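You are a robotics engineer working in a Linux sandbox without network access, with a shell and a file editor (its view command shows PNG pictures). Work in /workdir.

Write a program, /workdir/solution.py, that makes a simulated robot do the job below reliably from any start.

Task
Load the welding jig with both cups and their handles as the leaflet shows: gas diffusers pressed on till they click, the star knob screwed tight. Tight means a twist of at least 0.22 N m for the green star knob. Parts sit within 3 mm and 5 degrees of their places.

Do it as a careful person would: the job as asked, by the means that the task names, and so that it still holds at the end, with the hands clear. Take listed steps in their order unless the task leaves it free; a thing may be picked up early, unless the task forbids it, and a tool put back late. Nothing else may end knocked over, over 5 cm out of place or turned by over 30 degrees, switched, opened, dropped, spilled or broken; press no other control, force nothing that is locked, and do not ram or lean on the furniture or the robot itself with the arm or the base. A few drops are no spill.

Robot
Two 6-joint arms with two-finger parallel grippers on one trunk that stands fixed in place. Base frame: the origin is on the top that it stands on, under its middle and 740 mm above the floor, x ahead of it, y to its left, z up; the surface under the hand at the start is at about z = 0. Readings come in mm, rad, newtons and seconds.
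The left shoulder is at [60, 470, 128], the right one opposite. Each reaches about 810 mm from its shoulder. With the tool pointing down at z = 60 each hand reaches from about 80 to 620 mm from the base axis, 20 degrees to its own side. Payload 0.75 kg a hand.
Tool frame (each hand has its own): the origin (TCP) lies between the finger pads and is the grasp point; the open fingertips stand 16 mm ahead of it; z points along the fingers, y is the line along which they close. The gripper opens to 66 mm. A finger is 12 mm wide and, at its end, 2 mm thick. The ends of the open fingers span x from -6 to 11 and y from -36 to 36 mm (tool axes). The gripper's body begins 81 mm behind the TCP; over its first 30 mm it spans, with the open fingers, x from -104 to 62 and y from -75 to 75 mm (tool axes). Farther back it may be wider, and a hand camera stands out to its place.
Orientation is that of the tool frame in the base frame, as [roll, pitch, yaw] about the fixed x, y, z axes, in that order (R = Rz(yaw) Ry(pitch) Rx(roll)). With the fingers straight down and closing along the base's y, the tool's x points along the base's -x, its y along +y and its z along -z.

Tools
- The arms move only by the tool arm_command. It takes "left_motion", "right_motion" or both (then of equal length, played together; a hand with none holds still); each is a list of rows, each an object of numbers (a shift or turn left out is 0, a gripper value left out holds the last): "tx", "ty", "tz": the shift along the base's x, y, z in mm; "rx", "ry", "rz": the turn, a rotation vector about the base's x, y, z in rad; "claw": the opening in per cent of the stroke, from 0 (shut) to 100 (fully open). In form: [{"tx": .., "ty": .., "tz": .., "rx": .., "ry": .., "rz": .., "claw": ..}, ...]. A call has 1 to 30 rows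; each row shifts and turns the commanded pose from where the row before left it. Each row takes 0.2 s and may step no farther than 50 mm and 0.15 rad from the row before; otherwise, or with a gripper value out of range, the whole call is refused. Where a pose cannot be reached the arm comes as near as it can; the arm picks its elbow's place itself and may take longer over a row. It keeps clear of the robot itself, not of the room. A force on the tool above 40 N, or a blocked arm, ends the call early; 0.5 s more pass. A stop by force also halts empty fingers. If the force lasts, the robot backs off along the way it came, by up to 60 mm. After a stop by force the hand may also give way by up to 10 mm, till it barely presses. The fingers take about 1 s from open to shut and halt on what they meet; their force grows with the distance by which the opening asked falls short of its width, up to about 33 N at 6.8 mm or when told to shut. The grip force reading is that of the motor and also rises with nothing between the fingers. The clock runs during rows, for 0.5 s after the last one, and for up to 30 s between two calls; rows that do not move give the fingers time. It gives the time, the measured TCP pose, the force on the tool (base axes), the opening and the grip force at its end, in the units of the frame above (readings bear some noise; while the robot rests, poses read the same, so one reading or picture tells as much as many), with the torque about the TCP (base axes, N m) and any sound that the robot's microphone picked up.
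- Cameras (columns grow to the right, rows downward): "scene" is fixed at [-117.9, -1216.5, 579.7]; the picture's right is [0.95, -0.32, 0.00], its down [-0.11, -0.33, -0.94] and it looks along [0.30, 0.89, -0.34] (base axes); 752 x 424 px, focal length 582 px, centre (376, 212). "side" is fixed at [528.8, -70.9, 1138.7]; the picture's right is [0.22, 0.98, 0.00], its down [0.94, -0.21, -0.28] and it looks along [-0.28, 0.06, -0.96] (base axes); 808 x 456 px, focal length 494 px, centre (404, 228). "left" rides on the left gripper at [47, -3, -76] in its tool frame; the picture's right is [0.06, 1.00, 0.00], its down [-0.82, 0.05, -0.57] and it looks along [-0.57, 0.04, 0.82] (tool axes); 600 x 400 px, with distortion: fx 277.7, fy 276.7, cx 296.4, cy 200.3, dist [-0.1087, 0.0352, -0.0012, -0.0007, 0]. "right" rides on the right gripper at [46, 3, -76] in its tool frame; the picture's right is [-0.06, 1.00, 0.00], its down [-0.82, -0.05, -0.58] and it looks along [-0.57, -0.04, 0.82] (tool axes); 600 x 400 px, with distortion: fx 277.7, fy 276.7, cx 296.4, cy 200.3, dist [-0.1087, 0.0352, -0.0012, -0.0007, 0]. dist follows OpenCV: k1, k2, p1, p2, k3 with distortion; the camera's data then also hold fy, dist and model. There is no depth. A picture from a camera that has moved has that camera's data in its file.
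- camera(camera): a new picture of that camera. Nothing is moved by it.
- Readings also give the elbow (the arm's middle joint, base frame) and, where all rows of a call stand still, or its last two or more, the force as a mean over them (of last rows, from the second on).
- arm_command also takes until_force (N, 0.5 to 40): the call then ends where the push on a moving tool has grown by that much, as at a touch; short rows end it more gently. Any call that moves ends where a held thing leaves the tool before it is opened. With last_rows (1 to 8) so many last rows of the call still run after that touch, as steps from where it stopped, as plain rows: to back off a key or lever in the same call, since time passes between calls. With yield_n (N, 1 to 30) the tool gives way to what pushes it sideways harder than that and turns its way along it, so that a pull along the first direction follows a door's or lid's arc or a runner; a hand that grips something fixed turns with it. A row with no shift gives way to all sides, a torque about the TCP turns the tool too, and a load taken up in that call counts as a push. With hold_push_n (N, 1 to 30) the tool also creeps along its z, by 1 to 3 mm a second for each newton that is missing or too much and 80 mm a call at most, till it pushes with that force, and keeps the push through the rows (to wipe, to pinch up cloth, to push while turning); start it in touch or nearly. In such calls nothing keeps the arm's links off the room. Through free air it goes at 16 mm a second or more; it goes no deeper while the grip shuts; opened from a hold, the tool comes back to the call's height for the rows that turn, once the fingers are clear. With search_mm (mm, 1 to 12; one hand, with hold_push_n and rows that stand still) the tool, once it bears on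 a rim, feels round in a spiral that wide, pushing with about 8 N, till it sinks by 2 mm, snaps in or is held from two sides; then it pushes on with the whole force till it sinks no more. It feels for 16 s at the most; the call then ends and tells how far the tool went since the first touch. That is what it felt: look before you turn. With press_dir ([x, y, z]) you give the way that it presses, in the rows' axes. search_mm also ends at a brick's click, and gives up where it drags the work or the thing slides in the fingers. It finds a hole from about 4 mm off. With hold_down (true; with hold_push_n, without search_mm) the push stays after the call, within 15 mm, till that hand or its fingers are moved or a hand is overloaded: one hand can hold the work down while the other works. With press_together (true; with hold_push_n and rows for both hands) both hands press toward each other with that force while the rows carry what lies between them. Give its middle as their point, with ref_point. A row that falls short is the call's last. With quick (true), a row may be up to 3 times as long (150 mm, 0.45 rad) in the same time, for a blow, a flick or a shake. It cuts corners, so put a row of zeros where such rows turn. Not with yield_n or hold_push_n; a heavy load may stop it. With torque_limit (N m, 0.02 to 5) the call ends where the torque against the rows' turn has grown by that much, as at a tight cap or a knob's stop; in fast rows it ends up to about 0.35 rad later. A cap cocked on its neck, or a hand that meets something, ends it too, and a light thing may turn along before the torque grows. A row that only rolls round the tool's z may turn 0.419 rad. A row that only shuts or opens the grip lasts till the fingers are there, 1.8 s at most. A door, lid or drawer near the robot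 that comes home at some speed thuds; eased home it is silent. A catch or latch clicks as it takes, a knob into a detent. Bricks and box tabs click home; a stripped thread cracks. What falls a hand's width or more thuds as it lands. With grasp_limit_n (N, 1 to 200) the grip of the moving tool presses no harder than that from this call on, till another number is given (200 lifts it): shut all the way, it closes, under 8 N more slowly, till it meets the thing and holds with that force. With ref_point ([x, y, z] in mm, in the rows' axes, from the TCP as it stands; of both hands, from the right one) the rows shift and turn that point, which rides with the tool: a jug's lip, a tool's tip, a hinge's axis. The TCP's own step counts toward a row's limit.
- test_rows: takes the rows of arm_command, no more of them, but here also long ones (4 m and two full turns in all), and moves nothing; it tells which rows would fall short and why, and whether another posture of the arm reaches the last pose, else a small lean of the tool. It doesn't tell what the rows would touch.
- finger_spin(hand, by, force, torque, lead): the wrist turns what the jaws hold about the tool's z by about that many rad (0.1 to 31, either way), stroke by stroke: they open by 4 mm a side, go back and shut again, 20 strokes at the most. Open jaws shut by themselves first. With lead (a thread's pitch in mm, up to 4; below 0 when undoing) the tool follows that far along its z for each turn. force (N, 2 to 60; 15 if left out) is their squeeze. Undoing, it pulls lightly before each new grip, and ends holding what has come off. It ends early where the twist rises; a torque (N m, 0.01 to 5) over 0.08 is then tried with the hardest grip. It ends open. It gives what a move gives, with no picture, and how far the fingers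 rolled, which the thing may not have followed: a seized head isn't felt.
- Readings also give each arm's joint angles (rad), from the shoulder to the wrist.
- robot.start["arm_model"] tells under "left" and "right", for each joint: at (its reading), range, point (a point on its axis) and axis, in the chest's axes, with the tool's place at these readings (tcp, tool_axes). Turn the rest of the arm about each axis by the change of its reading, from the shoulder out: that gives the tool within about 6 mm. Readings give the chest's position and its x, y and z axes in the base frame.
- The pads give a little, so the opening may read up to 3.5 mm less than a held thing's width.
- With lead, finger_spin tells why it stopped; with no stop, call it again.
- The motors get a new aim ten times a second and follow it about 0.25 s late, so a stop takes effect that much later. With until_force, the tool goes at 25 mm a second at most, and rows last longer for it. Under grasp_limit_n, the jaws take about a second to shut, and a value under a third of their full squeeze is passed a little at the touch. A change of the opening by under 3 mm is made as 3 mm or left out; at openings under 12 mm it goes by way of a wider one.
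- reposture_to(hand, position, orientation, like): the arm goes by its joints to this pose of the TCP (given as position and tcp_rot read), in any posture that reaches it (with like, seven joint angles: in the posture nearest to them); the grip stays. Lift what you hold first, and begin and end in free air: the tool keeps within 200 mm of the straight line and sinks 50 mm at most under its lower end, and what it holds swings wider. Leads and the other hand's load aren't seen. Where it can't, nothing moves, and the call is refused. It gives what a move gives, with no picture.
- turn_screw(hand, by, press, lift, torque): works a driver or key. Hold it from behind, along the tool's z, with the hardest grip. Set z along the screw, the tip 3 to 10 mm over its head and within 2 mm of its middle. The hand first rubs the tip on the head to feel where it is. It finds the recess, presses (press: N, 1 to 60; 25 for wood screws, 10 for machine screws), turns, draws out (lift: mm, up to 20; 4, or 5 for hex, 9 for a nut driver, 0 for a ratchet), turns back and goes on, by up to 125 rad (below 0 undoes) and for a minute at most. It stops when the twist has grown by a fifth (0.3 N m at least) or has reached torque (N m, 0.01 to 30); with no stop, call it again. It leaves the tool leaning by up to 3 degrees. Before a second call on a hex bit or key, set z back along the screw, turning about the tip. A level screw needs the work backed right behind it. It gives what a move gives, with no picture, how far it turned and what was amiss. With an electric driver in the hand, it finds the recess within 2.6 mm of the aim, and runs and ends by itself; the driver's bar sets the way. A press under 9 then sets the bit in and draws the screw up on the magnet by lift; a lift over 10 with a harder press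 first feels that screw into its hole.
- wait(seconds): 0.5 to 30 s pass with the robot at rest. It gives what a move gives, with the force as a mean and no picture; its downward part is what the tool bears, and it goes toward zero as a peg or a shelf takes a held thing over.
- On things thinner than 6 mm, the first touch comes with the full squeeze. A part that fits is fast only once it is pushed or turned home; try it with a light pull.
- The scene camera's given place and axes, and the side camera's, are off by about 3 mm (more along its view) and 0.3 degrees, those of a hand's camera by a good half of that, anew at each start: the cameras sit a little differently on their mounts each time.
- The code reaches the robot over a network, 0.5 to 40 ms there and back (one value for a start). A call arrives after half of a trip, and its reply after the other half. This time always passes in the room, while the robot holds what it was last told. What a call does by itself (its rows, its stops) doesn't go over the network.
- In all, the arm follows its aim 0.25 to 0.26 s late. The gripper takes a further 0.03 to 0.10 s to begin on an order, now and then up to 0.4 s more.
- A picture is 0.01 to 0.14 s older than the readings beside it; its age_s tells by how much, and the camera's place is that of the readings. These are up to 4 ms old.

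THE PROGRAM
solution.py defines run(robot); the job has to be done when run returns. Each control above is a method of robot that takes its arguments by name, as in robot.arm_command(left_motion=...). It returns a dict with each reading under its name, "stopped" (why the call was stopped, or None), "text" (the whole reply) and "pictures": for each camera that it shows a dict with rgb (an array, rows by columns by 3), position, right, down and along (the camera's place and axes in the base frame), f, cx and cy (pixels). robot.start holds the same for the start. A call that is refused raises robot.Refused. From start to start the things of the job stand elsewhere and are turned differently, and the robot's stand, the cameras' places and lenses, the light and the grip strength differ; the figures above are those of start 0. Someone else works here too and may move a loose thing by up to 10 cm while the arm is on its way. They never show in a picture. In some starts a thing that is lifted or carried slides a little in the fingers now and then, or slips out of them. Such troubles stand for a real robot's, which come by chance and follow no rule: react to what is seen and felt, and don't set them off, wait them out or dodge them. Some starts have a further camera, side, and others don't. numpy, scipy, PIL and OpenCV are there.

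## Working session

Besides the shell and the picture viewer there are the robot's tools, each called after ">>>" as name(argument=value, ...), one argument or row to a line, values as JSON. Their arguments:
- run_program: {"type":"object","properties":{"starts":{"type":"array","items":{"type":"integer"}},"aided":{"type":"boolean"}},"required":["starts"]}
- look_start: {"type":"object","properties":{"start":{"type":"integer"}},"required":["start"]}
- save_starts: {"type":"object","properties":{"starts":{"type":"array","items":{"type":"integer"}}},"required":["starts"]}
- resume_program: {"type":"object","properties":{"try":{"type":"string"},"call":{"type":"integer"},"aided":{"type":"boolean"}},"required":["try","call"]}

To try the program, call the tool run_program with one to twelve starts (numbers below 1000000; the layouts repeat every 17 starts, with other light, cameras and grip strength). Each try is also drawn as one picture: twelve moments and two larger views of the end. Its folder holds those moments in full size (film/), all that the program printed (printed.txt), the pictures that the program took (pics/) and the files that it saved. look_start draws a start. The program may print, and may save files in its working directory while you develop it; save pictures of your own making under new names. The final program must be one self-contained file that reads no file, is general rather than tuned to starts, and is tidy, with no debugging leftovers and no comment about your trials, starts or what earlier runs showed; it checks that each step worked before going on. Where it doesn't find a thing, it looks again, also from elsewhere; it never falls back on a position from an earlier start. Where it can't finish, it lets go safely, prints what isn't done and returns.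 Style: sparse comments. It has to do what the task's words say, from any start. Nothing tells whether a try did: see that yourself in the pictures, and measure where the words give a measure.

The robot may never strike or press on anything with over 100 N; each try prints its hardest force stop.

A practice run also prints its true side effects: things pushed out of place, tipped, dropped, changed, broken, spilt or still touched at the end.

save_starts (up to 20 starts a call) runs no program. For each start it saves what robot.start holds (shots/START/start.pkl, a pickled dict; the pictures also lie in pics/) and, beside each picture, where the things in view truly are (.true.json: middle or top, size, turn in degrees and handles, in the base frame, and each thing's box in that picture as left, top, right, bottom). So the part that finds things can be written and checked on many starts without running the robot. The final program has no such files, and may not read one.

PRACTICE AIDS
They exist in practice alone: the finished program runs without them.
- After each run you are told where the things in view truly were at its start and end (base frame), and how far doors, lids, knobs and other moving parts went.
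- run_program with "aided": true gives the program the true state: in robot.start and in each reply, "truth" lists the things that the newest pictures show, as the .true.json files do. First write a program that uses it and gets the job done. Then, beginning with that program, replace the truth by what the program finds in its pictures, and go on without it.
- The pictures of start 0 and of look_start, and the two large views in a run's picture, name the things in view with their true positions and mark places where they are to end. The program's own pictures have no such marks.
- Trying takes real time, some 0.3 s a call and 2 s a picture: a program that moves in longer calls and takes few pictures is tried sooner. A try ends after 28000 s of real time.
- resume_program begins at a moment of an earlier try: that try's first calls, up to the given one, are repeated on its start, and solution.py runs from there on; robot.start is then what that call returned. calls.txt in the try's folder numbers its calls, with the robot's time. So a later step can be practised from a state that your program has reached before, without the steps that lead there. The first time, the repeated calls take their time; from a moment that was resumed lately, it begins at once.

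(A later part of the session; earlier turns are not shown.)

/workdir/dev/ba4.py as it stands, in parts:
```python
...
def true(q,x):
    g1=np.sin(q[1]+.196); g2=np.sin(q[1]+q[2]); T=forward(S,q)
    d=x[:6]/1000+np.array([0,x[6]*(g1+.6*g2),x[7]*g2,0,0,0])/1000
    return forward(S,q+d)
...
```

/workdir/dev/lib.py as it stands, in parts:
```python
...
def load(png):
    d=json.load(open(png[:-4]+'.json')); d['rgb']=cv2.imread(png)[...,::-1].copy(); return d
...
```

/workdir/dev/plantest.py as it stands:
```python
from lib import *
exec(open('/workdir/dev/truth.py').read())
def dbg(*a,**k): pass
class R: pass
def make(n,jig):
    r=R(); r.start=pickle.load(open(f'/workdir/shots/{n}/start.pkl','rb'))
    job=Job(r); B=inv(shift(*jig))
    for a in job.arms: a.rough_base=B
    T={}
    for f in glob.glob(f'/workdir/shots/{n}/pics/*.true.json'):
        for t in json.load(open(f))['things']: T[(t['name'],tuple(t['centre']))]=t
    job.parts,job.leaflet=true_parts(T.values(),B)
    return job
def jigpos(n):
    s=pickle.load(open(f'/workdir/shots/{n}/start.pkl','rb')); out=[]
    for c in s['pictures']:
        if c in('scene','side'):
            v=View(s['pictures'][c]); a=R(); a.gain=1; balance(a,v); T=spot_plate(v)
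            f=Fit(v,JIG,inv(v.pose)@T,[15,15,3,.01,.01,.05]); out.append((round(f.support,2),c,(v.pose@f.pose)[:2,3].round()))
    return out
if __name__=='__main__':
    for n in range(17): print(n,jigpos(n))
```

```bash
cd /workdir && cat src/d_vision.py src/e_kin.py
```

```text
# ---------------------------------------------------------------- vision

BENCH_CHROMA = np.array([0.19, 0.23])


def chroma(rgb):
    logs = np.log(rgb + 8.0)
    return logs[..., 0] - logs[..., 1], logs[..., 1] - logs[..., 2]


def likeness(tone, rgb, level):
    """How well white-balanced colours fit a material, from 0 to 1; level is the bench's brightness."""
    a, b = chroma(rgb)
    light = rgb.mean(-1) / level
    if tone == "red":
        return ramp(a - 0.8 * np.maximum(b, 0), 0.2, 0.6)
    if tone == "green":
        return ramp(-a, 0.1, 0.5) * ramp(b, 0.0, 0.25)
    if tone == "blue":
        return ramp(-a - b, 0.15, 0.6) * ramp(-b, 0.0, 0.15)
    if tone == "copper":
        return ramp(a + 0.5 * b, 0.45, 0.8) * ramp(a - 0.3 * b, 0.1, 0.25) * ramp(b - 0.4 * a, -0.05, 0.15)
    if tone == "brass":
        return ramp(b, 0.3, 0.55) * ramp(a - 0.25 * b, 0.42, 0.28) * ramp(a, -0.1, 0.05)
    if tone == "plate":
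        return ramp(a + b, 0.4, 0.2) * ramp(a + b, -0.4, -0.2) * ramp(light, 0.4, 0.9)
    if tone == "grey":
        return ramp(a + b, 0.42, 0.22) * ramp(a + b, -0.4, -0.2) * ramp(a, -0.3, -0.15)
    if tone == "dark":
        return ramp(np.log(light + 0.05), 0.5, -1.3)
    raise ValueError(tone)


class View:
    """One picture with its camera; pose is the camera's place in the base frame."""

    def __init__(self, picture):
        self.rgb = picture["rgb"].astype(np.float32)
        self.size = np.array(self.rgb.shape[1::-1])
        self.focal = np.array([picture["f"], picture.get("fy", picture["f"])])
        self.centre = np.array([picture["cx"], picture["cy"]]) - 0.5
        self.dist = np.array(picture.get("dist", np.zeros(5)), float)
        self.pose = shift(*picture["position"])
        self.pose[:3, :3] = Rotation.from_matrix(np.c_[picture["right"], picture["down"], picture["along"]]).as_matrix()
        self.level = 85.0
        self.screens = []

    def project(self, P):
        x, y = (P[..., i] / np.maximum(P[..., 2], 1.0) for i in (0, 1))
        k1, k2, p1, p2, _ = self.dist
        r2 = np.minimum(x * x + y * y, 4.0)
        k = 1 + k1 * r2 + k2 * r2 * r2
        u = x * k + 2 * p1 * x * y + p2 * (r2 + 2 * x * x)
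        v = y * k + p1 * (r2 + 2 * y * y) + 2 * p2 * x * y
        return np.stack([u, v], -1) * self.focal + self.centre

    def shows(self, P, border=3.0, screens=()):
        """Which points (camera frame) lie in the picture and behind neither finger nor screen."""
        uv = self.project(P)
        ok = (P[:, 2] > 0.4 * norm(P[:, :2], axis=1)) & ((uv > border) & (uv < self.size - 1 - border)).all(1)
        for shape, T in [*self.screens, *screens]:
            if ok.any():
                back = inv(T)
                ok[ok] = ~shape.hides(back[:3, 3], apply(back, P[ok]), grow=1.0)
        return ok

    def sample(self, uv):
        uv = uv.astype(np.float32)
        return cv2.remap(self.rgb, uv[..., 0], uv[..., 1], cv2.INTER_LINEAR, borderMode=cv2.BORDER_REPLICATE)


class Trace:
    """The edges of a shape at pose T (camera frame), and the picture's evidence across each of them."""

    STEP = 0.5

    def __init__(self, view, shape, T, reach, screens=()):
        groups = shape.edges(inv(T)[:3, 3])
        e = np.vstack([rows for rows, _ in groups])
        tones = np.concatenate([[tone] * len(rows) for rows, tone in groups])
        seen = view.shows(apply(T, e[:, :3]), screens=screens)
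        e, self.tones = e[seen], tones[seen]
        self.points = e[:, :3]
        self.uv = view.project(apply(T, self.points))
        if len(e) == 0:
            return
        slope = np.stack([view.project(apply(T, self.points + d)) - self.uv for d in np.eye(3) * 0.01], -1) * 100
        along = np.einsum("nij,nj->ni", slope, e[:, 3:6])
        pixels = norm(along, axis=1) + 1e-9
        along /= pixels[:, None]
        self.normal = along[:, ::-1] * [1, -1]
        self.normal *= np.sign(np.einsum("ni,nij,nj->n", self.normal, slope, e[:, 6:9]))[:, None]
        g = np.einsum("ni,nij->nj", self.normal, slope)
        self.jacobian = np.c_[g, np.cross(self.points, g)]
        self.weight = np.minimum(pixels * e[:, 9], 6.0) / 6.0
        self.offsets = np.arange(-reach - 3, reach + 3.01, self.STEP)
        line = self.uv[:, None] + self.offsets[None, :, None] * self.normal[:, None]
        colours = sum(view.sample(line + k * along[:, None]) for k in (-1.2, 0, 1.2)) / 3
        colours = cv2.GaussianBlur(colours, (7, 1), 1.0)
        self.contrast = norm(np.gradient(colours, axis=1), axis=2) / (colours.mean(2) + 0.3 * view.level)
        self.slope = norm(np.gradient(colours, axis=1), axis=2)
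        gate = np.full(self.contrast.shape, 0.7)
        for tone in set(self.tones):
            rows = self.tones == tone
            if tone == "ridge":
                light = colours[rows].mean(2)
                crest = np.maximum(light - np.maximum(np.roll(light, 4, 1), np.roll(light, -4, 1)), 0)
                self.contrast[rows] = crest / (light + 0.3 * view.level) * 0.6
                self.slope[rows] = 2 * light - np.roll(light, 3, 1) - np.roll(light, -3, 1)
            elif tone != "any":
                fits = likeness(tone, colours[rows], view.level)
                gate[rows] = ramp(np.roll(fits, 4, 1) - np.roll(fits, -4, 1), 0.03, 0.3)
        self.evidence = (0.4 + 0.6 * gate) * ramp(self.contrast / (self.contrast + 0.05), 0.2, 0.8)
        self.evidence[:, :6] = self.evidence[:, -6:] = 0

    def peaks(self):
        """Offset and strength of the three best edge candidates across each point."""
        s = self.slope
        left, right = np.roll(s, 1, 1), np.roll(s, -1, 1)
        strength = np.where((s >= left) & (s > right), self.evidence, 0)
        at = self.offsets + self.STEP * 0.5 * (right - left) / np.maximum(2 * s - left - right, 1e-6)
        best = np.argsort(-strength, axis=1)[:, :3]
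        return np.take_along_axis(at, best, 1).clip(-200, 200), np.take_along_axis(strength, best, 1)


class Fit:
    """Pose of a shape in the camera frame. spread (6 x k) spans how far the guess may be off."""

    def __init__(self, view, shape, guess, spread, screens=(), tries=300):
        self.view, self.shape, self.guess, self.screens = view, shape, guess, screens
        self.spread = np.diag(spread) if np.ndim(spread) == 1 else spread
        self.pose, self.support, self.length, self.score, self.info = guess, 0.0, 0.0, -np.inf, np.zeros((6, 6))
        trace = Trace(view, shape, guess, 1, screens)
        if len(trace.uv) < 12:
            return
        reach = float(np.clip(2.5 * np.percentile(norm(trace.jacobian @ self.spread, axis=1), 80), 4, 45))
        for x in self.stage(np.zeros(self.spread.shape[1]), reach, tries):
            for narrower in [0.4 * reach] * (reach > 15) + [min(reach, 5), 3]:
                x = self.stage(x, narrower, tries // 2, last=narrower == 3)[0]

    def stage(self, x, reach, tries, last=False):
        """Searches reach pixels round the pose x; gives the best few distinct results."""
        trace = Trace(self.view, self.shape, self.guess @ from_twist(self.spread @ x), reach, self.screens)
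        if len(trace.uv) < 12:
            return [x]
        at, strength = trace.peaks()
        J = trace.jacobian @ self.spread
        metric = J.T @ J / len(J)
        starts = np.zeros((1, len(x)))
        if reach > 5:
            scatter = np.linalg.cholesky(inv(np.eye(len(x)) + metric / (0.6 * reach) ** 2))
            starts = np.vstack([starts, np.random.default_rng(0).normal(size=(tries, len(x))) @ scatter.T * 1.2])
            miss = at[None] - (starts @ J.T)[..., None]
            score = (strength / (1 + (miss / (0.15 * reach)) ** 2)).max(2) @ trace.weight
            starts = starts[np.r_[0, np.argsort(-score)[:8]]]
        widths = np.geomspace(max(0.25 * reach, 1.0), 0.7, 8 if reach > 5 else 4)
        runs = sorted((self.descend(J, at, strength, trace.weight, x, dx, widths) for dx in starts), key=lambda r: -r[0])
        score, dx, weight, miss = runs[0]
        if last and score > self.score:
            self.score, self.pose = score, self.guess @ from_twist(self.spread @ (x + dx))
            self.trace, self.hit = trace, (np.abs(miss) < 1.2) & (weight > 0.05 * trace.weight)
            self.length = 6 * trace.weight.sum()
            self.support = trace.weight[self.hit].sum() / trace.weight.sum()
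            self.info = trace.jacobian.T @ (trace.jacobian * weight[:, None])
        distinct = []
        for other, dx, _, _ in runs:
            if other >= score - 0.3 * abs(score) and all((dx - d) @ metric @ (dx - d) > 4 for d in distinct):
                distinct.append(dx)
        return [x + dx for dx in distinct[:3]]

    @staticmethod
    def descend(J, at, strength, length, x, dx, widths):
        rows = np.arange(len(J))
        for width in widths:
            miss = at - (J @ dx)[:, None]
            pull = strength / (1 + (miss / width) ** 2) ** 2
            best = pull.argmax(1)
            miss, weight = miss[rows, best], pull[rows, best] * length * (0.7 / width) ** 2
            dx = dx + np.linalg.solve(J.T @ (J * weight[:, None]) + np.eye(len(x)), J.T @ (weight * miss) - x - dx)
        return weight.sum() - 0.5 * (x + dx) @ (x + dx), dx, weight, miss


# ---------------------------------------------------------------- kinematics

UPPER_ARM = np.array([59.55, 0.0, 300.0])
FOREARM, HAND = 300.0, 199.7


def forward(shoulder, q):
    T = shift(*shoulder) @ turn(z=q[0]) @ turn(y=q[1]) @ shift(*UPPER_ARM) @ turn(y=q[2]) @ shift(z=FOREARM)
    return T @ turn(z=q[3]) @ turn(y=q[4]) @ turn(z=q[5]) @ shift(z=HAND)


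def jacobian(q, point):
    here = forward(UP, q) @ shift(*point)
    return np.array([gap(here, forward(UP, q + dq) @ shift(*point)) for dq in np.eye(6) * 1e-4]).T * 1e4


def inverse(shoulder, T):
    """Joint angles for a tool pose, or None where it is out of reach."""
    wrist = T[:3, 3] - HAND * T[:3, 2] - shoulder
    upper, crank = norm(UPPER_ARM), np.arctan2(UPPER_ARM[0], UPPER_ARM[2])
    cos = (wrist @ wrist - upper ** 2 - FOREARM ** 2) / (2 * upper * FOREARM)
    if abs(cos) >= 1:
        return None
    bend, heading = np.arccos(cos), np.arctan2(wrist[1], wrist[0])
    lean = np.arctan2(norm(wrist[:2]), wrist[2]) - np.arctan2(FOREARM * np.sin(bend), upper + FOREARM * cos)
    M = (turn(z=heading) @ turn(y=lean + bend)).T @ T
    return np.array([heading, lean - crank, bend + crank, np.arctan2(M[1, 2], M[0, 2]),
                     np.arccos(np.clip(M[2, 2], -1, 1)), np.arctan2(M[2, 1], -M[2, 0])])
```

```bash
cd /workdir && cat src/f_arm.py src/g_bench.py
```

```text
class Trouble(Exception):
    """A step did not work out."""


def joint_lag(q):
    """How far each joint rests beyond its command after moving forward (row 0) or backward (row 1)."""
    upper, fore = np.sin(q[1] + 0.2), np.sin(q[1] + q[2])
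    return np.array([[-2.7, 0.5 + 5 * upper, -1, -3.5, -4.5, -5],
                     [2.7, 22 * upper + 21 * fore, 4 + 12 * fore, 3.5, 4.5, 5]]) / 1000


class Arm:
    """One arm, steered in the jig's frame. It learns its own errors from pictures of the jig."""

    # joint zeros, base shift and turn, camera mount shift and turn, sag of shoulder and elbow
    DOUBT = np.array([0.005, 0.03, 0.03, 0.05, 0.05, 0.05, 25, 25, 8, 0.002, 0.002, 0.06,
                      1.2, 1.2, 2, 0.003, 0.003, 0.003, 0.004, 0.004])
    STIFFNESS = np.array([43, 265, 227, 78, 37, 10.4]) * 1000
    SCATTER = np.array([0.35, 0.35, 0.35, 0.0018, 0.0018, 0.0018])

    def __init__(self, robot, name):
        self.robot, self.name = robot, name
        self.side = 1 if name == "left" else -1
        start = robot.start
        self.shoulder = np.round(np.add(start["chest position"], start["arm_model"][name]["point"][1]))
        self.note(start)
        self.command = self.read
        self.given_mount = inv(self.read) @ View(start["pictures"][name]).pose
        self.rough_base = np.eye(4)
        self.errors = np.zeros(len(self.DOUBT))
        self.covariance = np.diag(self.DOUBT ** 2)
        self.sightings = []
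        self.trim = np.eye(4)
        self.extra_lag = np.zeros((2, 6))
        self.load = 0.0
        self.gain, self.level = np.ones(3, np.float32), 85.0

    # ---- state

    def note(self, reply):
        self.reply = reply
        self.read = shift(*reply[self.name + "_position"])
        self.read[:3, :3] = Rotation.from_euler("xyz", reply[self.name + "_tcp_rot"]).as_matrix()
        self.q = inverse(self.shoulder, self.read)
        if self.q is None:
            self.q = np.delete(reply[self.name + "_joint angles"], 2) * [-self.side, 1, 1, -self.side, 1, -self.side]
        self.opening = reply[self.name + "_finger_gap"]

    def base(self, errors=None):
        return from_twist((self.errors if errors is None else errors)[6:12]) @ self.rough_base

    def mount(self, errors=None):
        return self.given_mount @ from_twist((self.errors if errors is None else errors)[12:18])

    @staticmethod
    def joint_errors(q, errors):
        fore = np.sin(q[1] + q[2])
        return errors[:6] + [0, errors[18] * (np.sin(q[1] + 0.2) + fore), errors[19] * fore, 0, 0, 0]

    def model(self, q, errors=None):
        errors = self.errors if errors is None else errors
        return self.base(errors) @ forward(self.shoulder, q + self.joint_errors(q, errors))

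    @property
    def pose(self):
        return self.model(self.q) @ self.trim

    @property
    def foot(self):
        return apply(self.base(), self.shoulder)

    def joints_for(self, T):
        q = inverse(self.shoulder, inv(self.base()) @ T @ inv(self.trim))
        return None if q is None else q - self.joint_errors(q - self.errors[:6], self.errors)

    def ease(self, T):
        """How far (rad) the nearest joint stays from its limit at tool pose T; below 0 if out of reach."""
        q = self.joints_for(T)
        if q is None:
            return -1.0
        return min((q - [-2.9, -1.7, 0.5, -2.0, 0.25, -2.98]).min(), ([2.9, 1.19, 3.0, 2.0, 2.15, 2.98] - q).min())

    # ---- self-calibration

    def look(self):
        view = View(self.robot.camera(camera=self.name)["pictures"][self.name])
        view.rgb *= self.gain
        view.level = self.level
        view.screens = [(finger_screen(self.opening), inv(self.mount()))]
        view.pose = self.pose @ self.mount()
        return view

    def sighting_error(self, q, seen, errors):
        """q is None for a sighting of the fingers."""
        camera = self.mount(errors) if q is None else self.model(q, errors) @ self.mount(errors)
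        return to_twist(inv(camera @ seen))

    def sighting_slope(self, q, seen):
        now = self.sighting_error(q, seen, self.errors)
        steps = np.diag(self.DOUBT * 1e-3)
        return now, np.array([self.sighting_error(q, seen, self.errors + s) - now for s in steps]).T / np.diag(steps)

    def scatter(self, q):
        return respread(self.model(q), self.SCATTER)

    def jig_spread(self):
        _, J = self.sighting_slope(self.q, inv(self.model(self.q) @ self.mount()))
        S = 1.5 * self.scatter(self.q)
        return np.linalg.cholesky(J @ self.covariance @ J.T + S @ S.T + 1e-10 * np.eye(6))

    def learn(self, q, fit):
        """Takes in a fit of the jig at joint angles q, or of the fingers (q is None)."""
        S = np.diag([0.3, 0.3, 0.3, 0.002, 0.002, 0.002]) if q is None else self.scatter(q)
        weight = np.linalg.solve(np.eye(6) + fit.info @ S @ S.T, fit.info)
        self.sightings.append([q, fit.pose, weight, None])
        early = len(self.sightings) <= 12
        for _ in range(2 if early else 1):
            for sighting in self.sightings if early else self.sightings[-1:]:
                error, J = self.sighting_slope(*sighting[:2])
                sighting[3] = J.T @ sighting[2] @ np.c_[J, J @ self.errors - error]
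            total = sum(sighting[3] for sighting in self.sightings)
            self.covariance = inv(total[:, :-1] + np.diag(self.DOUBT ** -2.0))
            self.errors = self.covariance @ total[:, -1]

    # ---- motion

    def call(self, tool, **arguments):
        self.note(getattr(self.robot, tool)(**arguments))
        return self.reply

    def anchor(self):
        """Makes the commanded pose known exactly. Only in free air."""
        position = self.read[:3, 3] + 4 * UP
        angles = Rotation.from_matrix(self.read[:3, :3]).as_euler("xyz")
        self.command = shift(z=4) @ self.read
        self.call("reposture_to", hand=self.name, position=position.tolist(), orientation=angles.tolist())

    def rows_to(self, commands):
        rows, last = [], self.command
        for command in commands:
            step = gap(last, command)
            count = int(max(norm(step[:3]) / 49, norm(step[3:]) / 0.148)) + 1
            rows += [dict(zip(("tx", "ty", "tz", "rx", "ry", "rz"), (step / count).tolist())) for _ in range(count)]
            last = command
        return rows

    def play(self, commands, opening=None, **options):
        """Sends commanded poses (as the robot reads them) row by row."""
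        rows = self.rows_to(commands)
        if opening is not None:
            rows[0]["claw"] = float(np.clip(100 * opening / STROKE, 0, 100))
        for first in range(0, len(rows), 30):
            reply = self.call("arm_command", **{self.name + "_motion": rows[first:first + 30]}, **options)
            if reply["stopped"] or "out of reach" in reply["text"]:
                self.command = self.read
                raise Trouble(f"the {self.name} arm stopped: {reply['stopped'] or 'out of reach'}")
        self.command = commands[-1]

    def command_for(self, q, way):
        """The command that brings the joints to rest at q, each moving its way (1, -1, or 0 to stay)."""
        forth, back = joint_lag(q) + self.extra_lag
        sag = -self.load * jacobian(q, PAD)[2] / self.STIFFNESS if self.load else 0
        return forward(self.shoulder, q - sag - (forth + back) / 2 - way * (forth - back) / 2)

    def follow(self, path, free=True, **options):
        """Moves through joint positions, leading each joint by its friction, and eases off at the end."""
        at, way, commands = self.q.copy(), np.zeros(6), []
        for q in path:
            moving = np.abs(q - at) > 0.0005
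            at, way = np.where(moving, q, at), np.where(moving, np.sign(q - at), way)
            commands.append(self.command_for(q, way))
        self.play(commands + commands[-1:] * 2 + [self.command_for(path[-1], 0)], **options)
        if free:
            self.extra_lag += 0.35 * np.clip(self.q - path[-1], -0.005, 0.005) * [way > 0, way < 0]

    def glide(self, poses, **options):
        path = [self.joints_for(T) for T in poses]
        if any(q is None for q in path):
            raise Trouble(f"the {self.name} arm cannot reach")
        self.follow(path, **options)

    def line(self, T, step=25.0, **options):
        self.glide(between(self.pose, T, step), **options)

    def grip(self, opening, **options):
        self.play([self.command], opening, **options)

    def settle(self, T, point, tolerance=0.35, tries=8):
        """Nudges until point (tool frame) is where tool pose T puts it. Each joint that moves adds scatter,
        so only those move that are needed."""
        scale = np.array([tolerance, tolerance, 0.9, 0.014, 0.014, 0.01])
        for _ in range(tries):
            error = gap(self.pose @ shift(*point), T @ shift(*point)) / scale
            dbg('nudge', error * scale)
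            if norm(error[:2]) < 1 and np.abs(error[2:]).max() < 1:
                return
            J = np.kron(np.eye(2), self.base()[:3, :3]) @ jacobian(self.q + self.errors[:6], point) / scale[:, None]
            options = []
            for used in list(itertools.product((0, 1), repeat=6))[1:]:
                step = np.linalg.lstsq(J * used, error, rcond=None)[0]
                options.append((norm(J @ step - error) ** 2 + norm(0.0008 * J * used) ** 2, list(step)))
            self.follow([self.q + min(options)[1]])

    def polar(self, T):
        """Heading, radius and height about the shoulder, two leans, and the roll of the hand."""
        x, y, _ = T[:3, 3] - self.foot
        heading = np.arctan2(y, x)
        local = turn(z=-heading) @ T
        axis = np.cross(-UP, local[:3, 2])
        lean = axis / (norm(axis) + 1e-12) * np.arccos(np.clip(-local[2, 2], -1, 1))
        roll = -yaw_of(turn(*-lean) @ local @ DOWN.T)
        q = self.joints_for(T)
        near = roll if q is None else q[5]
        return np.array([heading, np.hypot(x, y), T[2, 3], lean[0], lean[1], near + wrap(roll - near)])

    def from_polar(self, heading, radius, z, sideways=0.0, inward=0.0, roll=0.0):
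        return (shift(*self.foot[:2]) @ turn(z=heading) @ shift(radius, 0, z)
                @ turn(sideways, inward) @ turn(z=-roll) @ DOWN)

    def within_reach(self, polar):
        """The pose at these polar values, with the hand leaning as far as it must for the arm to reach."""
        for lean in np.r_[np.arange(0, 0.9, 0.05), -np.arange(0.05, 0.9, 0.05)]:
            T = self.from_polar(*(polar - [0, 0, 0, 0, lean, 0]))
            if self.ease(T) > -0.03:
                return T
        return None

    def arc(self, start, end, height):
        """Poses from start up to the height, round the shoulder, and down to end."""
        a, d = self.polar(start), self.polar(end)
        b, c = a.copy(), d.copy()
        b[2], c[2] = max(a[2], height), max(d[2], height)
        poses = []
        for first, last in (a, b), (b, c), (c, d):
            way = last - first
            length = norm([way[0] * max(first[1], last[1]), way[1], way[2]])
            count = np.ceil(max(length / 40, norm([way[0] - way[5], way[3], way[4]]) / 0.13, abs(way[0]) / 0.15))
            poses += [self.within_reach(first + way * k / count) for k in range(1, int(count) + 1)]
        return [T for T in poses[:-1] if T is not None] + [end]


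def from_above(view, z, xs, ys):
    """The picture laid onto the level plane at height z, and where that plane shows."""
    X, Y = np.meshgrid(xs, ys, indexing="ij")
    P = apply(inv(view.pose), np.stack([X, Y, np.full(X.shape, z)], -1))
    return view.sample(view.project(P)), view.shows(P.reshape(-1, 3)).reshape(X.shape)


def balance(arm, view):
    """Sets the camera's white balance and brightness by the bench top."""
    colours = cv2.GaussianBlur(view.rgb[:130], (0, 0), 2).reshape(-1, 3)
    a, b = chroma(colours)
    brown = colours[(a + b > 0.22) & (a + b < 0.8)]
    if len(brown) > 2000:
        a, b = np.median(chroma(brown), axis=1)
        change = np.exp([BENCH_CHROMA[0] - a, 0, b - BENCH_CHROMA[1]]).astype(np.float32)
        arm.gain, view.rgb = arm.gain * change, view.rgb * change
        arm.level = view.level = float(np.median(brown))


def spot_plate(view):
    """Rough pose of the jig's plate: the best light rectangle of its size on the bench."""
    cell = 5.0
    xs, ys = np.arange(-50, 600, cell), np.arange(-450, 450, cell)
    colours, seen = from_above(view, PLATE_TOP, xs, ys)
    plate = ((likeness("plate", colours, view.level) - 0.5) * seen).astype(np.float32)
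    X, Y = np.meshgrid(*[np.arange(-40, 41) * cell] * 2, indexing="ij")
    found = []
    for yaw in np.radians(np.arange(-90, 90, 4)):
        u, v = np.abs(X * np.cos(yaw) + Y * np.sin(yaw)), np.abs(Y * np.cos(yaw) - X * np.sin(yaw))
        pattern = 2.0 * ((u < 65) & (v < 145)) - ((u < 95) & (v < 175))
        score = cv2.filter2D(plate, -1, pattern.astype(np.float32), borderType=cv2.BORDER_CONSTANT)
        i, j = np.unravel_index(score.argmax(), score.shape)
        found.append((score[i, j], xs[i], ys[j], yaw))
    _, x, y, yaw = max(found)
    return shift(x, y) @ turn(z=yaw)
```

```bash
cd /workdir && cat src/h_plan.py src/i_job.py
```

```text
# ---------------------------------------------------------------- planning

class Part:
    def __init__(self, kind, pose):
        self.kind, self.pose, self.seat = kind, pose, None


class Room:
    """Obstacles as a cloud of points."""

    def __init__(self, things):
        self.points = np.vstack([apply(T, shape.skin(4.0 if np.ptp(shape.corners) < 300 else 10.0))
                                 for shape, T in things])

    def clearance(self, shape, T, floor=0.0, enough=20.0):
        near = norm(self.points - T[:3, 3], axis=1) < norm(shape.corners, axis=1).max() + enough
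        P = apply(inv(T), self.points[near & (self.points[:, 2] > floor)])
        least = enough
        for solid in shape.solids:
            near = P[norm(P - solid.centre, axis=1) < solid.radius + least]
            if len(near):
                least = min(least, solid.distance(near).min())
        return least

    def hand_room(self, T, opening):
        """Clearance of the hand at T and on its ways there: along its fingers, and from above."""
        hand = hand_shape(round(opening))
        heights = apply(T, hand.corners)[:, 2]
        least = heights[hand.corners[:, 2] < TIP[2] - 1].min() - 4
        for way in (T, T @ shift(z=-25), T @ shift(z=-55), shift(z=20) @ T, shift(z=45) @ T):
            if least > 0:
                least = min(least, self.clearance(hand, way, heights.min() - 0.5))
        return least


class Grasp:
    """A way to hold a part; pose is the tool's pose in the part's frame."""

    def __init__(self, hold, lean, flip):
        point, direction, self.width = hold
        self.pose = shift(*point) @ turn(z=direction + np.pi / 2 + flip) @ turn(y=lean) @ DOWN @ shift(*-PAD)
        self.opening = min(STROKE, self.width + 14)
        self.cost = 4 * abs(lean)


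class Move:
    def __init__(self, arm, part, grasp, source, target, cost):
        self.arm, self.part, self.grasp, self.source, self.target, self.cost = arm, part, grasp, source, target, cost


def best_stance(arm, room, grasp, poses, rise):
    """Of the equivalent poses of a part, the one that the arm reaches best with this grasp, with its cost."""
    ranked = []
    for pose in poses:
        T = pose @ grasp.pose
        ease = min(arm.ease(T), arm.ease(shift(z=rise) @ T)) if T[2, 2] < -0.4 else -1
        if ease > 0:
            ranked.append((3 * ramp(ease, 0.25, 0) + 0.15 * abs(arm.joints_for(T)[5]), len(ranked), pose))
    best = np.inf, None
    for cost, _, pose in sorted(ranked):
        if cost >= best[0]:
            break
        T = pose @ grasp.pose
        clear = room.hand_room(T, grasp.opening)
        if clear > 3 and arm.ease(T @ shift(z=-60)) > 0 and cost + 5 * ramp(clear, 14, 3) < best[0]:
            best = cost + 5 * ramp(clear, 14, 3), pose
    return best


def grasps_of(kind):
    leans = np.radians([-45, -40, -35, 35, 40, 45] if kind is HANDLE else [0, 10, -10, 20, -20, 30, -30, 40, -40])
    flips = (0, np.pi) if kind.period else (0,)
    return [Grasp(hold, lean, flip) for hold in kind.holds for lean in leans for flip in flips]


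def best_move(arms, room, part, targets, bound=np.inf):
    kind, best = part.kind, None
    sources = [part.pose @ spin for spin in kind.spins]
    targets = [shift(z=kind.drop) @ T @ spin for T in targets for spin in kind.spins]
    for grasp in sorted(grasps_of(kind), key=lambda grasp: grasp.cost):
        for arm in arms:
            if grasp.cost < bound:
                taking, source = best_stance(arm, room, grasp, sources, 30)
                if grasp.cost + taking < bound:
                    leaving, target = best_stance(arm, room, grasp, targets, kind.travel - kind.drop + 15)
                    if grasp.cost + taking + leaving < bound:
                        bound = grasp.cost + taking + leaving
                        best = Move(arm, part, grasp, source, target, bound)
    return best


# ---------------------------------------------------------------- the job

class Job:
    def __init__(self, robot):
        self.robot = robot
        self.arms = [Arm(robot, name) for name in ("left", "right")]
        self.parts = []
        self.leaflet = None
        self.held = None

    # ---- surroundings

    def fixtures(self):
        base = self.arms[0].base()
        things = [(JIG, np.eye(4)), (TRUNK, shift(*base[:2, 3]))]
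        things += [(ARM_FOOT, shift(*arm.foot[:2])) for arm in self.arms]
        return things + ([] if self.leaflet is None else [(LEAFLET, self.leaflet)])

    def room(self, without=None):
        return Room(self.fixtures() + [(p.kind.shape, p.pose) for p in self.parts if p is not without])

    def screens(self, view, without=None):
        return [(p.kind.shape, inv(view.pose) @ p.pose) for p in self.parts if p is not without]

    def look(self, arm):
        """A picture whose pose is made exact by the jig, where that shows."""
        arm.trim = np.eye(4)
        view = arm.look()
        if self.held:
            self.held.pose = arm.pose @ self.held.in_hand
        fit = Fit(view, JIG, inv(view.pose), arm.jig_spread(), self.screens(view), tries=600)
        dbg('jig', arm.name, fit.support, fit.length, to_twist(inv(arm.pose) @ inv(fit.pose) @ inv(arm.mount())))
        view.sure = fit.support > 0.75 and fit.length > 150
        if view.sure:
            arm.learn(arm.q, fit)
            view.pose = inv(fit.pose)
            arm.trim = inv(arm.model(arm.q)) @ view.pose @ inv(arm.mount())
        dbg('view', view.pose, arm.gain, arm.level, arm.mount(), arm.opening, arm.base())
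        return view

    def calibrate(self, arm):
        view = arm.look()
        balance(arm, view)
        arm.rough_base = inv(spot_plate(view))
        view = self.look(arm)
        view.screens = []
        fingers = Fit(view, finger_shape(arm.opening, "any"), inv(arm.mount()), [1.5, 1.5, 2, 0.002, 0.002, 0.002])
        if fingers.support > 0.6:
            arm.learn(None, fingers)
        heading, radius = arm.polar(shift(0, arm.side * 110) @ DOWN)[:2]
        for z, inward, roll in (200, 0, 0), (200, 0, 1.3), (190, 0, -1.3), (150, -0.5, 0):
            self.travel(arm, arm.within_reach(np.array([heading, radius + 80 * inward, z, 0, inward, roll * arm.side])))
            self.look(arm)

    # ---- moving about

    def travel(self, arm, goal, opening=None):
        """Goes to the goal over the top of everything."""
        room, start = self.room(self.held), arm.pose
        bodies = [(hand_shape(round(max(arm.opening, opening or 0))), np.eye(4))]
        bodies += [(self.held.kind.shape, self.held.in_hand)] if self.held else []
        hang = max(T[2, 3] - apply(T @ at, shape.corners)[:, 2].min() for shape, at in bodies for T in (start, goal))
        for height in np.arange(85, 330, 20) + hang:
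            path = arm.arc(start, goal, height)
            crossing = [T for T in path if T[2, 3] > height - 1]
            if all(room.clearance(shape, T @ at) > 17 for T in crossing for shape, at in bodies):
                break
        arm.glide(path, opening=opening)

    def park(self, arm):
        arm.trim = np.eye(4)
        spot = arm.from_polar(0.0, 210, 290)
        if norm(gap(arm.pose, spot)[:3]) > 30:
            self.travel(arm, spot)

    # ---- taking a part

    def refit(self, view, part, pose, spread):
        fit = Fit(view, part.kind.shape, inv(view.pose) @ pose, spread, self.screens(view, part))
        dbg('fit', part.kind.name, fit.support, fit.length, fit.pose, to_twist(inv(pose) @ view.pose @ fit.pose))
        return view.pose @ fit.pose if fit.support > 0.55 else None

    def pick(self, move):
        arm, part, grasp = move.arm, move.part, move.grasp
        part.pose = move.source
        self.travel(arm, part.pose @ grasp.pose @ shift(z=-70), grasp.opening)
        found = self.refit(self.look(arm), part, part.pose, [4, 4, 1, 0.003, 0.003, 0.1 if part.kind.period else 1e-4])
        if found is None:
            raise Trouble(f"the {part.kind.name} is not where it was")
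        part.pose = found
        T = part.pose @ grasp.pose
        arm.line(shift(z=1) @ T, step=15)
        arm.settle(T, PAD, 0.9)
        arm.grip(0)
        self.refit(self.look(arm), part, part.pose, [1, 1, 0.5, 0.003, 0.003, 0.03 if part.kind.period else 1e-4])
        dbg('grip', part.kind.name, arm.opening, gap(arm.pose, T))
        if not grasp.width - 5 < arm.opening < grasp.width + 3:
            raise Trouble(f"the {part.kind.name} is not between the fingers")
        part.in_hand = inv(arm.pose) @ part.pose
        part.in_hand[1, 3] -= apply(part.in_hand @ grasp.pose, PAD)[1]
        self.held = part
        arm.line(shift(z=25) @ arm.pose, step=12)

    # ---- seating it

    def look_in_hand(self, arm):
        part = self.held
        view = self.look(arm)
        for scale in (1, 4):
            spread = respread(inv(part.in_hand) @ shift(*PAD), [scale, 0.4, scale, 0.02, 0.04 * scale, 0.03])
            found = self.refit(view, part, arm.pose @ part.in_hand, spread)
            if found is not None:
                dbg('inhand', to_twist(inv(part.in_hand) @ inv(arm.pose) @ found))
                part.pose, part.in_hand = found, inv(arm.pose) @ found
                return

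    def place(self, move):
        arm, part, kind, seat = move.arm, move.part, move.part.kind, move.target

        def tool(height):
            return shift(z=height) @ seat @ inv(part.in_hand)

        def height():
            return (arm.pose @ part.in_hand)[2, 3] - seat[2, 3]

        over = kind.travel - kind.drop
        aside = shift(*(seat[:3, 0] * (3 if kind is BLOCK else 0)))
        self.travel(arm, aside @ tool(over + 16))
        self.look_in_hand(arm)
        arm.line(aside @ tool(over + 5), step=8)
        self.look_in_hand(arm)
        touch = arm.joints_for(tool(over))
        dip = np.eye(6)[1] * 3 / norm(seat[:2, 3] - arm.foot[:2])
        arm.settle(arm.model(touch - dip) @ arm.trim, part.in_hand[:3, 3])
        dbg('over', gap(seat, arm.pose @ part.in_hand))
        arm.follow([arm.q + 2 * dip], free=False)
        dbg('dip', gap(seat, arm.pose @ part.in_hand))
        self.look_in_hand(arm)
        if kind is not KNOB:
            arm.line(tool(0 if kind.drop else -1.5), step=4, free=False)
        dbg('down', gap(seat, arm.pose @ part.in_hand))
        self.look_in_hand(arm)
        if kind is DIFFUSER:
            self.press(arm, tool)
        if kind is KNOB:
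            self.screw(arm, height)
        arm.grip(move.grasp.opening)
        self.held = None
        part.pose = part.seat = shift(z=-kind.drop) @ seat
        if kind.drop:
            arm.line(shift(*(-18 * arm.pose[:2, 2])) @ arm.pose, step=4)
        arm.line(arm.pose @ shift(z=-65), step=15)
        self.refit(self.look(arm), part, part.pose, [1.5, 1.5, 3, 0.03, 0.03, 0.03])

    def press(self, arm, tool):
        for push in range(5, 35, 5):
            if norm(gap(tool(0), arm.pose)[:2]) > 3:
                break
            arm.load = -push
            arm.glide([tool(0)], free=False)
            dbg('press', push, gap(tool(0), arm.pose), arm.reply[arm.name + '_ft_force'], "click" in arm.reply["text"])
            if "click" in arm.reply["text"]:
                break
        arm.load = 0
        arm.follow([arm.q], free=False)

    def screw(self, arm, height):
        for _ in range(5):
            reply = arm.call("finger_spin", hand=arm.name, by=31, force=30, torque=0.35, lead=1.25)
            dbg('spin', reply["text"], height())
            if reply["stopped"]:
                break
        arm.command = arm.read
```

```bash
cd /workdir && cat dev/build.sh dev/t2.py dev/truth.py dev/logwrap.py dev/lib.py dev/notes.py dev/show.py dev/trace.py
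```

```text
#!/bin/bash
cd /workdir; cat src/[a-y]_*.py "$@" dev/logwrap.py > solution.py; python3 -m py_compile solution.py
def run(robot):
    job=Job(robot)
    for a in job.arms:
        a.anchor()
        a.glide(a.arc(a.pose, shift(255, a.side*250, 280) @ turn(z=-a.side*np.pi/2) @ DOWN,0))
    for a in job.arms:
        job.calibrate(a); job.park(a)
    # true base frame from the two calibrations
    Bs=[a.base() for a in job.arms]
    feet=[a.foot for a in job.arms]; d=feet[0]-feet[1]; mid=(feet[0]+feet[1])/2
    B=shift(mid[0],mid[1])@turn(z=np.arctan2(d[1],d[0])-np.pi/2)@shift(-60)
    job.parts,job.leaflet=true_parts(robot.start['truth'],B)
    for kind in LEAFLET_ORDER:
        seats=list(kind.seats)
        for tries in range(4):
            loose=[p for p in job.parts if p.kind is kind and p.seat is None]
            moves=[m for m in (best_move(job.arms,job.room(p),p,seats) for p in loose) if m]
            if not moves: break
            m=min(moves,key=lambda m:m.cost)
            dbg('move',kind.name,m.arm.name,m.cost,m.grasp.pose,m.source,m.target)
            for a in job.arms:
                if a is not m.arm: job.park(a)
            try:
                job.pick(m); job.place(m)
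            except Trouble as e:
                print(e); dbg('trouble',str(e))
                if job.held: raise
                m.arm.grip(66); m.arm.line(shift(z=60)@m.arm.pose)
                new,_=true_parts(robot.camera(camera='scene')['truth'],B)
                new=[p for p in new if p.kind is kind and (abs(p.pose[0,3])>65 or abs(p.pose[1,3])>145)]
                m.part.pose=min(new,key=lambda p:norm(p.pose[:2,3]-m.part.pose[:2,3])).pose
                continue
            seats=[s for s in seats if norm(s[:2,3]-m.target[:2,3])>30]
            if not seats: break
        if seats: print('left',kind.name); return
NAMES={'copper nest':NEST,'blue handle block':BLOCK,'small steel cup':CUP,'small cup handle':HANDLE,'red pressure disc':DISC,'grey clamp bar':BAR,'brass collar':COLLAR,'gas diffuser':DIFFUSER,'green star knob':KNOB}
def true_parts(truth,B):
    parts=[];leaf=None
    for t in truth:
        T=B@shift(t['centre'][0],t['centre'][1],0)@turn(z=np.radians(t['yaw']))
        T=shift(*T[:2,3])@turn(z=yaw_of(T))
        if t['name'] in NAMES: parts.append(Part(NAMES[t['name']],T))
        elif t['name']=='leaflet': leaf=T@turn(z=np.pi/2)@shift(-97)
    return parts,leaf


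import pickle, time, traceback
class Log:
    def __init__(s,robot):
        s.r=robot; s.start=robot.start; s.Refused=robot.Refused; s.log=[('start',{},s.slim(robot.start))]; s.notes=[]
    def slim(s,r):
        d={k:v for k,v in r.items() if k!='pictures'}
        d['pictures']={c:{k:v for k,v in p.items() if k!='rgb'} for c,p in r.get('pictures',{}).items()}
        return d
    def __getattr__(s,name):
        def call(**kw):
            t=time.time(); r=getattr(s.r,name)(**kw); d=s.slim(r); d['wall']=time.time()-t; d['cpu']=time.process_time()
            d['stack']=[f.name for f in traceback.extract_stack()[4:-1]]; s.log.append((name,kw,d)); return r
        return call
_run=run
def dbg(tag,*a,**k):
    LOG.notes.append((len(LOG.log)-1,tag,a,k))
def run(robot):
    global LOG
    np.set_printoptions(precision=2,suppress=True,linewidth=200)
    LOG=Log(robot)
    try: _run(LOG)
    finally:
        pickle.dump(LOG.log,open('log.pkl','wb')); pickle.dump(LOG.notes,open('notes.pkl','wb'))
import glob,json,pickle,sys,os,time
sys.path.insert(0,'/workdir/dev')
for f in sorted(glob.glob('/workdir/src/[a-y]_*.py')): exec(compile(open(f).read(),f,'exec'))
from sheet import sheet
from plot import plots
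np.set_printoptions(precision=2,suppress=True,linewidth=200)
def load(png):
    d=json.load(open(png[:-4]+'.json')); d['rgb']=cv2.imread(png)[...,::-1].copy(); return d
def runpics(run):
    """(file, picture dict, last reading, truth) for each camera call"""
    L=pickle.load(open(run+'/log.pkl','rb'))
    fs=sorted((f for f in glob.glob(run+'/pics/*.png') if '/000_' not in f),key=lambda f:int(os.path.basename(f).split('_')[0])); out=[]; last=L[0][2]
    for name,kw,r in L[1:]:
        if name=='camera': out.append((fs[len(out)],kw['camera'],last,r.get('truth')))
        elif 'left_position' in r: last=r
    return out
def readpose(r,side):
    T=shift(*r[side+'_position']); T[:3,:3]=Rotation.from_euler('xyz',r[side+'_tcp_rot']).as_matrix(); return T
def overlay(view,items,z=2,crop=None,text=None,size=None):
    """items: Fit | (shape,T) | points(camera frame)"""
    pts=[]
    for it in items:
        if isinstance(it,Fit):
            if hasattr(it,'trace'): pts+=[(u,(0,255,0) if h else (0,0,255)) for u,h in zip(view.project(apply(it.pose,it.trace.points)),it.hit)]
        elif isinstance(it,tuple): pts+=[(u,(255,255,0)) for u in Trace(view,it[0],it[1],1).uv]
        else: pts+=[(u,(255,0,255)) for u in view.project(it)]
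    if crop=='auto' and pts:
        U=np.array([p[0] for p in pts]); c=(U.min(0)+U.max(0))/2; r=(U.max(0)-U.min(0)).max()/2+8; crop=(c[0]-r,c[1]-r,c[0]+r,c[1]+r)
    if crop is None or crop=='auto': crop=(0,0,*view.size)
    if size: z=size/(crop[2]-crop[0])
    M=np.array([[z,0,-z*crop[0]],[0,z,-z*crop[1]]],float)
    im=cv2.warpAffine(np.clip(view.rgb[...,::-1],0,255).astype('u1'),M,(round(z*(crop[2]-crop[0])),round(z*(crop[3]-crop[1]))),flags=cv2.INTER_CUBIC)
    for u,c in pts:
        if np.abs(u).max()<5000: cv2.circle(im,tuple(int(v) for v in np.round((M@np.r_[u,1])*16)),12,c,-1,cv2.LINE_AA,4)
    if text: cv2.putText(im,text,(3,13),0,.42,(255,255,255),1,cv2.LINE_AA)
    return im
import pickle,sys,numpy as np
np.set_printoptions(precision=1,suppress=True,linewidth=220)
def tw(t): return np.r_[t[:3],np.degrees(t[3:])]
def fmt(x):
    if isinstance(x,np.ndarray):
        if x.shape==(4,4): return '@'+str(x[:3,3].round().astype(int))
        if x.shape==(6,): return str(tw(x))
        return str(x)
    if isinstance(x,float): return '%.2f'%x
    return str(x)[:300]
if __name__=='__main__':
    N=pickle.load(open('/workdir/runs/'+sys.argv[1]+'/notes.pkl','rb'))
    a,b=(int(sys.argv[2]),int(sys.argv[3])) if len(sys.argv)>3 else (0,1e9)
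    tags=sys.argv[4:]
    for i,t,args,k in N:
        if a<=i<=b and (t in tags if tags else t not in('view',)): print(i,t,' '.join(fmt(x) for x in args if not(t=='fit' and getattr(x,'shape',0)==(4,4))).replace('  ',' ').replace('  ',' '))
from lib import *
KINDS={k.name:k for k in LEAFLET_ORDER}
def runviews(run):
    run='/workdir/runs/'+run
    L=pickle.load(open(run+'/log.pkl','rb')); N=pickle.load(open(run+'/notes.pkl','rb'))
    fs=sorted((f for f in glob.glob(run+'/pics/*.png') if '/000_' not in f),key=lambda f:int(os.path.basename(f).split('_')[0]))
    idx=[i for i,c in enumerate(L) if c[0]=='camera']
    fs=fs[-len(idx):]
    files=dict(zip(idx,fs))
    def get(i):
        v=View(load(files[i])); v.notes=[(t,a) for j,t,a,k in N if j==i]; v.truth=L[i][2].get('truth'); v.name=L[i][1]['camera']
        for t,a in v.notes:
            if t=='view':
                v.pose,g,v.level,v.mount,v.opening,v.base=a; v.rgb*=g; v.screens=[(finger_screen(v.opening),inv(v.mount))]
        return v
    return idx,get,L,N
if __name__=='__main__':
    mode=sys.argv[1]; ims=[]
    for a in sys.argv[2:]:
        if 'start' in a: idx,get,L,N=runviews(a); continue
        for i in ([j for j in idx if int(a.split('-')[0])<=j<=int(a.split('-')[-1])]):
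            v=get(i); fits=[a for t,a in v.notes if t=='fit']
            items=[(KINDS[fits[-1][0]].shape,fits[-1][3])] if fits and 'f' in mode else []
            if 'j' in mode: items.append(Fit(v,JIG,inv(v.pose),[1e-3]*3+[1e-5]*3))
            if 'h' in mode and fits: items.append(Fit(v,KINDS[fits[-1][0]].shape,fits[-1][3],[1e-3]*3+[1e-5]*3))
            txt='%d '%i+('%.2f'%fits[-1][1] if fits else '')
            ims.append(overlay(v,items,crop='auto',size=390,text=txt) if 'c' in mode else overlay(v,items,z=.66 if 's' in mode else 2 if 'b' in mode else 1,text=txt))
    sheet(ims,'/workdir/pics/s.png',min(len(ims),4 if 'c' in mode or 's' in mode else 3 if len(ims)>4 else 2))
from show import *
def trace(run,a,b):
    idx,get,L,N=runviews(run); last={}
    for i,(n,kw,r) in enumerate(L):
        if 'left_position' not in r: continue
        side='left' if 'left_motion' in kw or kw.get('hand')=='left' else 'right'
        T=readpose(r,side); S=np.array([60,470*(1 if side=='left' else -1),128.]); q=inverse(S,T)
        if a<=i<=b and side in last:
            rows=kw.get(side+'_motion',[]); c=np.array([[x.get(k,0) for k in('tx','ty','tz')] for x in rows]).sum(0)
            snd=[l for l in r['text'].split('\n') if 'sound' in l.lower() or 'heard' in l.lower()]
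            print(i,n[:3],side[0],len(rows),'cmd',np.round(c,1),'moved',np.round(gap(last[side][0],T)[:3],1),'dq',np.round((q-last[side][1])*1000,1),'F',r[side+'_ft_force'],'gap',r[side+'_finger_gap'],r['stopped'] or '',*snd)
        last[side]=T,q
if __name__=='__main__':
    for k in range(2,len(sys.argv),2): trace(sys.argv[1],int(sys.argv[k]),int(sys.argv[k+1]))
```

```bash
cd /workdir && ls runs/010_start9 runs/010_start9/film shots/0 shots/0/pics && cat dev/plantest2.py dev/t1.py dev/joints.py && python3 -c "
import json
for t in json.load(open('shots/0/pics/000_scene.true.json')) if isinstance(json.load(open('shots/0/pics/000_scene.true.json')),list) else json.load(open('shots/0/pics/000_scene.true.json')).items(): print(t)
" | cut -c1-260
```

```text
runs/010_start9:
calls.txt
film
film.png
log.pkl
notes.pkl
pics
printed.txt
solution.py

runs/010_start9/film:
00_0s.png
01_41s.png
02_63s.png
03_99s.png
04_154s.png
05_217s.png
06_270s.png
07_374s.png
08_516s.png
09_718s.png
10_851s.png
11_986s.png

shots/0:
pics
start.pkl

shots/0/pics:
000_left.json
000_left.png
000_left.true.json
000_right.json
000_right.png
000_right.true.json
000_scene.json
000_scene.png
000_scene.true.json
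000_side.json
000_side.png
000_side.true.json
from plantest import *
JIGS=[(310,-50),(309,-101),(206,2),(258,0),(257,51),(259,-96),(260,-55),(307,-51),(310,47),(305,-49),(311,-103),(259,-97),(258,-50),(310,-152),(208,50),(262,99),(209,52)]
if __name__=='__main__':
  for n in range(17):
    job=make(n,JIGS[n]); t=time.time(); out=[]
    for kind in LEAFLET_ORDER:
        seats=list(kind.seats)
        while seats:
            loose=[p for p in job.parts if p.kind is kind and p.seat is None]
            if not loose: out.append('  ?  '); seats.pop(); continue
            moves=[m for m in (best_move(job.arms,job.room(p),p,seats) for p in loose) if m]
            if not moves: out.append(' XXX '); loose[0].pose=loose[0].seat=seats.pop(); continue
            m=min(moves,key=lambda m:m.cost); out.append('%s%4.1f'%(m.arm.name[0],m.cost))
            m.part.pose=m.part.seat=shift(z=-kind.drop)@m.target
            seats=[s for s in seats if norm(s[:2,3]-m.target[:2,3])>30]
    print('%2d'%n,' '.join(out),'%.0fs'%(time.time()-t))
def sight(arm, view):
    fit = Fit(view, JIG, inv(arm.model(arm.q) @ arm.mount()), arm.jig_spread(), tries=600)
    if fit.support > .7 and fit.length > 200: arm.learn(arm.q, fit)
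    dbg('jig', arm.name, fit.support, fit.length, getattr(fit,'strain',0), arm.errors.copy(), np.sqrt(np.diag(arm.covariance)), arm.q, fit.pose)
def run(robot):
    arms = [Arm(robot, n) for n in ("left", "right")]
    for a in arms:
        a.anchor()
        a.glide(a.arc(a.pose, shift(255, a.side*250, 280) @ turn(z=-a.side*np.pi/2) @ DOWN), rest=1)
    rng=np.random.default_rng(0)
    for a in arms:
        v = a.look(); balance(a, v)
        a.rough_base = inv(spot_plate(v))
        sight(a, v)
        v.screens=[]; f=Fit(v, finger_shape(a.opening,'any'), inv(a.mount()), [1.5,1.5,2,.002,.002,.002]); a.learn(None,f)
        s=a.side
        for x,y,z,yaw,pitch in [(0,130,200,-1.57,0),(-20,100,190,-.2,0.),(0,120,170,-2.6,0),(0,150,120,-1.57,-.5)]:
            a.glide(a.arc(a.pose, shift(x,s*y,z)@turn(z=s*yaw)@turn(y=pitch)@DOWN), rest=1)
            v=a.look(); sight(a,v)
        for k in range(6):
            T=shift(rng.uniform(-30,30),s*rng.uniform(90,130),100)@turn(z=-s*rng.uniform(0,1.5))@DOWN
            a.line(shift(z=25)@T); a.line(T,step=10); E=[gap(a.pose,T)]
            for i in range(6):
                a.glide([T]); E.append(gap(a.pose,T))
            dbg('settle',np.array(E)*[1,1,1,1000,1000,1000],a.extra_lag*1000)
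        a.line(shift(z=100)@a.pose)
        for x,y,z in [(70,210,290),(210,190,290),(340,190,290),(440,230,280),(480,480,280),(350,480,290),(230,480,290)]:
            T=a.base()@shift(x,s*y,z)@DOWN
            if a.ease(T)<0: dbg('skip',x,y); continue
            a.glide(a.arc(a.pose,T),rest=1)
            v=a.look(); sight(a,v); dbg('survey',a.name,a.pose@a.mount(),a.mount(),a.gain,a.level,a.base())
from show import *
def jointlog(run):
    L=pickle.load(open('/workdir/runs/'+run+'/log.pkl','rb')); cmd={}; out=[]; last={}
    for i,(n,kw,r) in enumerate(L):
        if 'left_position' not in r: continue
        side='left' if 'left_motion' in kw or kw.get('hand')=='left' else 'right'
        S=np.array([60,470*(1 if side=='left' else -1),128.]); q=inverse(S,readpose(r,side))
        if n=='reposture_to':
            T=shift(*kw['position']); T[:3,:3]=Rotation.from_euler('xyz',kw['orientation']).as_matrix(); cmd[side]=T
        elif n=='arm_command' and side in cmd:
            c0=inverse(S,cmd[side]); cs=[]
            for x in kw[side+'_motion']: cmd[side]=moved(cmd[side],np.array([x.get(k,0) for k in('tx','ty','tz','rx','ry','rz')],float)); cs.append(inverse(S,cmd[side]))
            out.append(dict(i=i,side=side,n=len(cs),q0=last[side],q=q,c0=c0,c=cs[-1],cs=cs,t=r['clock'],claw='claw' in kw[side+'_motion'][0]))
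            if r['stopped']: cmd[side]=readpose(r,side)
        last[side]=q
    return out
if __name__=='__main__':
    D=[d for r in ['008_start2','008_start16'] for d in jointlog(r) if d['n']==1]
    im=np.full((900,1500,3),255,np.uint8)
    for j in range(6):
        ox,oy=250+500*(j%3),225+450*(j//3); k=[25,9,12,20,18,18][j]
        cv2.line(im,(ox-240,oy),(ox+240,oy),(0,0,0)); cv2.line(im,(ox,oy-220),(ox,oy+220),(0,0,0))
        for t in range(-25,26,5): 
            if abs(t*k)<240: cv2.putText(im,str(t),(ox+t*k-6,oy+14),0,.35,(0,0,0)); cv2.line(im,(ox+t*k,oy-3),(ox+t*k,oy+3),(0,0,0))
        for t in(-5,5): cv2.line(im,(ox-4,oy-t*20),(ox+4,oy-t*20),(0,0,0))
        for n,d in enumerate(D):
            x=(d['c']+joint_lag(d['q']).mean(0)-d['q0'])[j]*1000; y=(d['q']-d['q0'])[j]*1000
            cv2.circle(im,(int(ox+x*k),int(oy-y*20)),3,[(255,0,0),(0,150,0),(0,0,255),(200,0,200)][n*4//len(D)],-1)
    cv2.imwrite('/workdir/pics/s.png',im)
('time_s', 0.0)
('things', [{'name': 'copper nest', 'centre': [162.0, 162.0, 9.0], 'size': [58.0, 58.0, 18.0], 'yaw': 32.0, 'tilt': 0, 'foot_top_z': [0.0, 18.0], 'box': [300, 226, 321, 241]}, {'name': 'blue handle block', 'centre': [462.0, 143.0, 23.0], 'size': [30.0, 26.0, 4
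```

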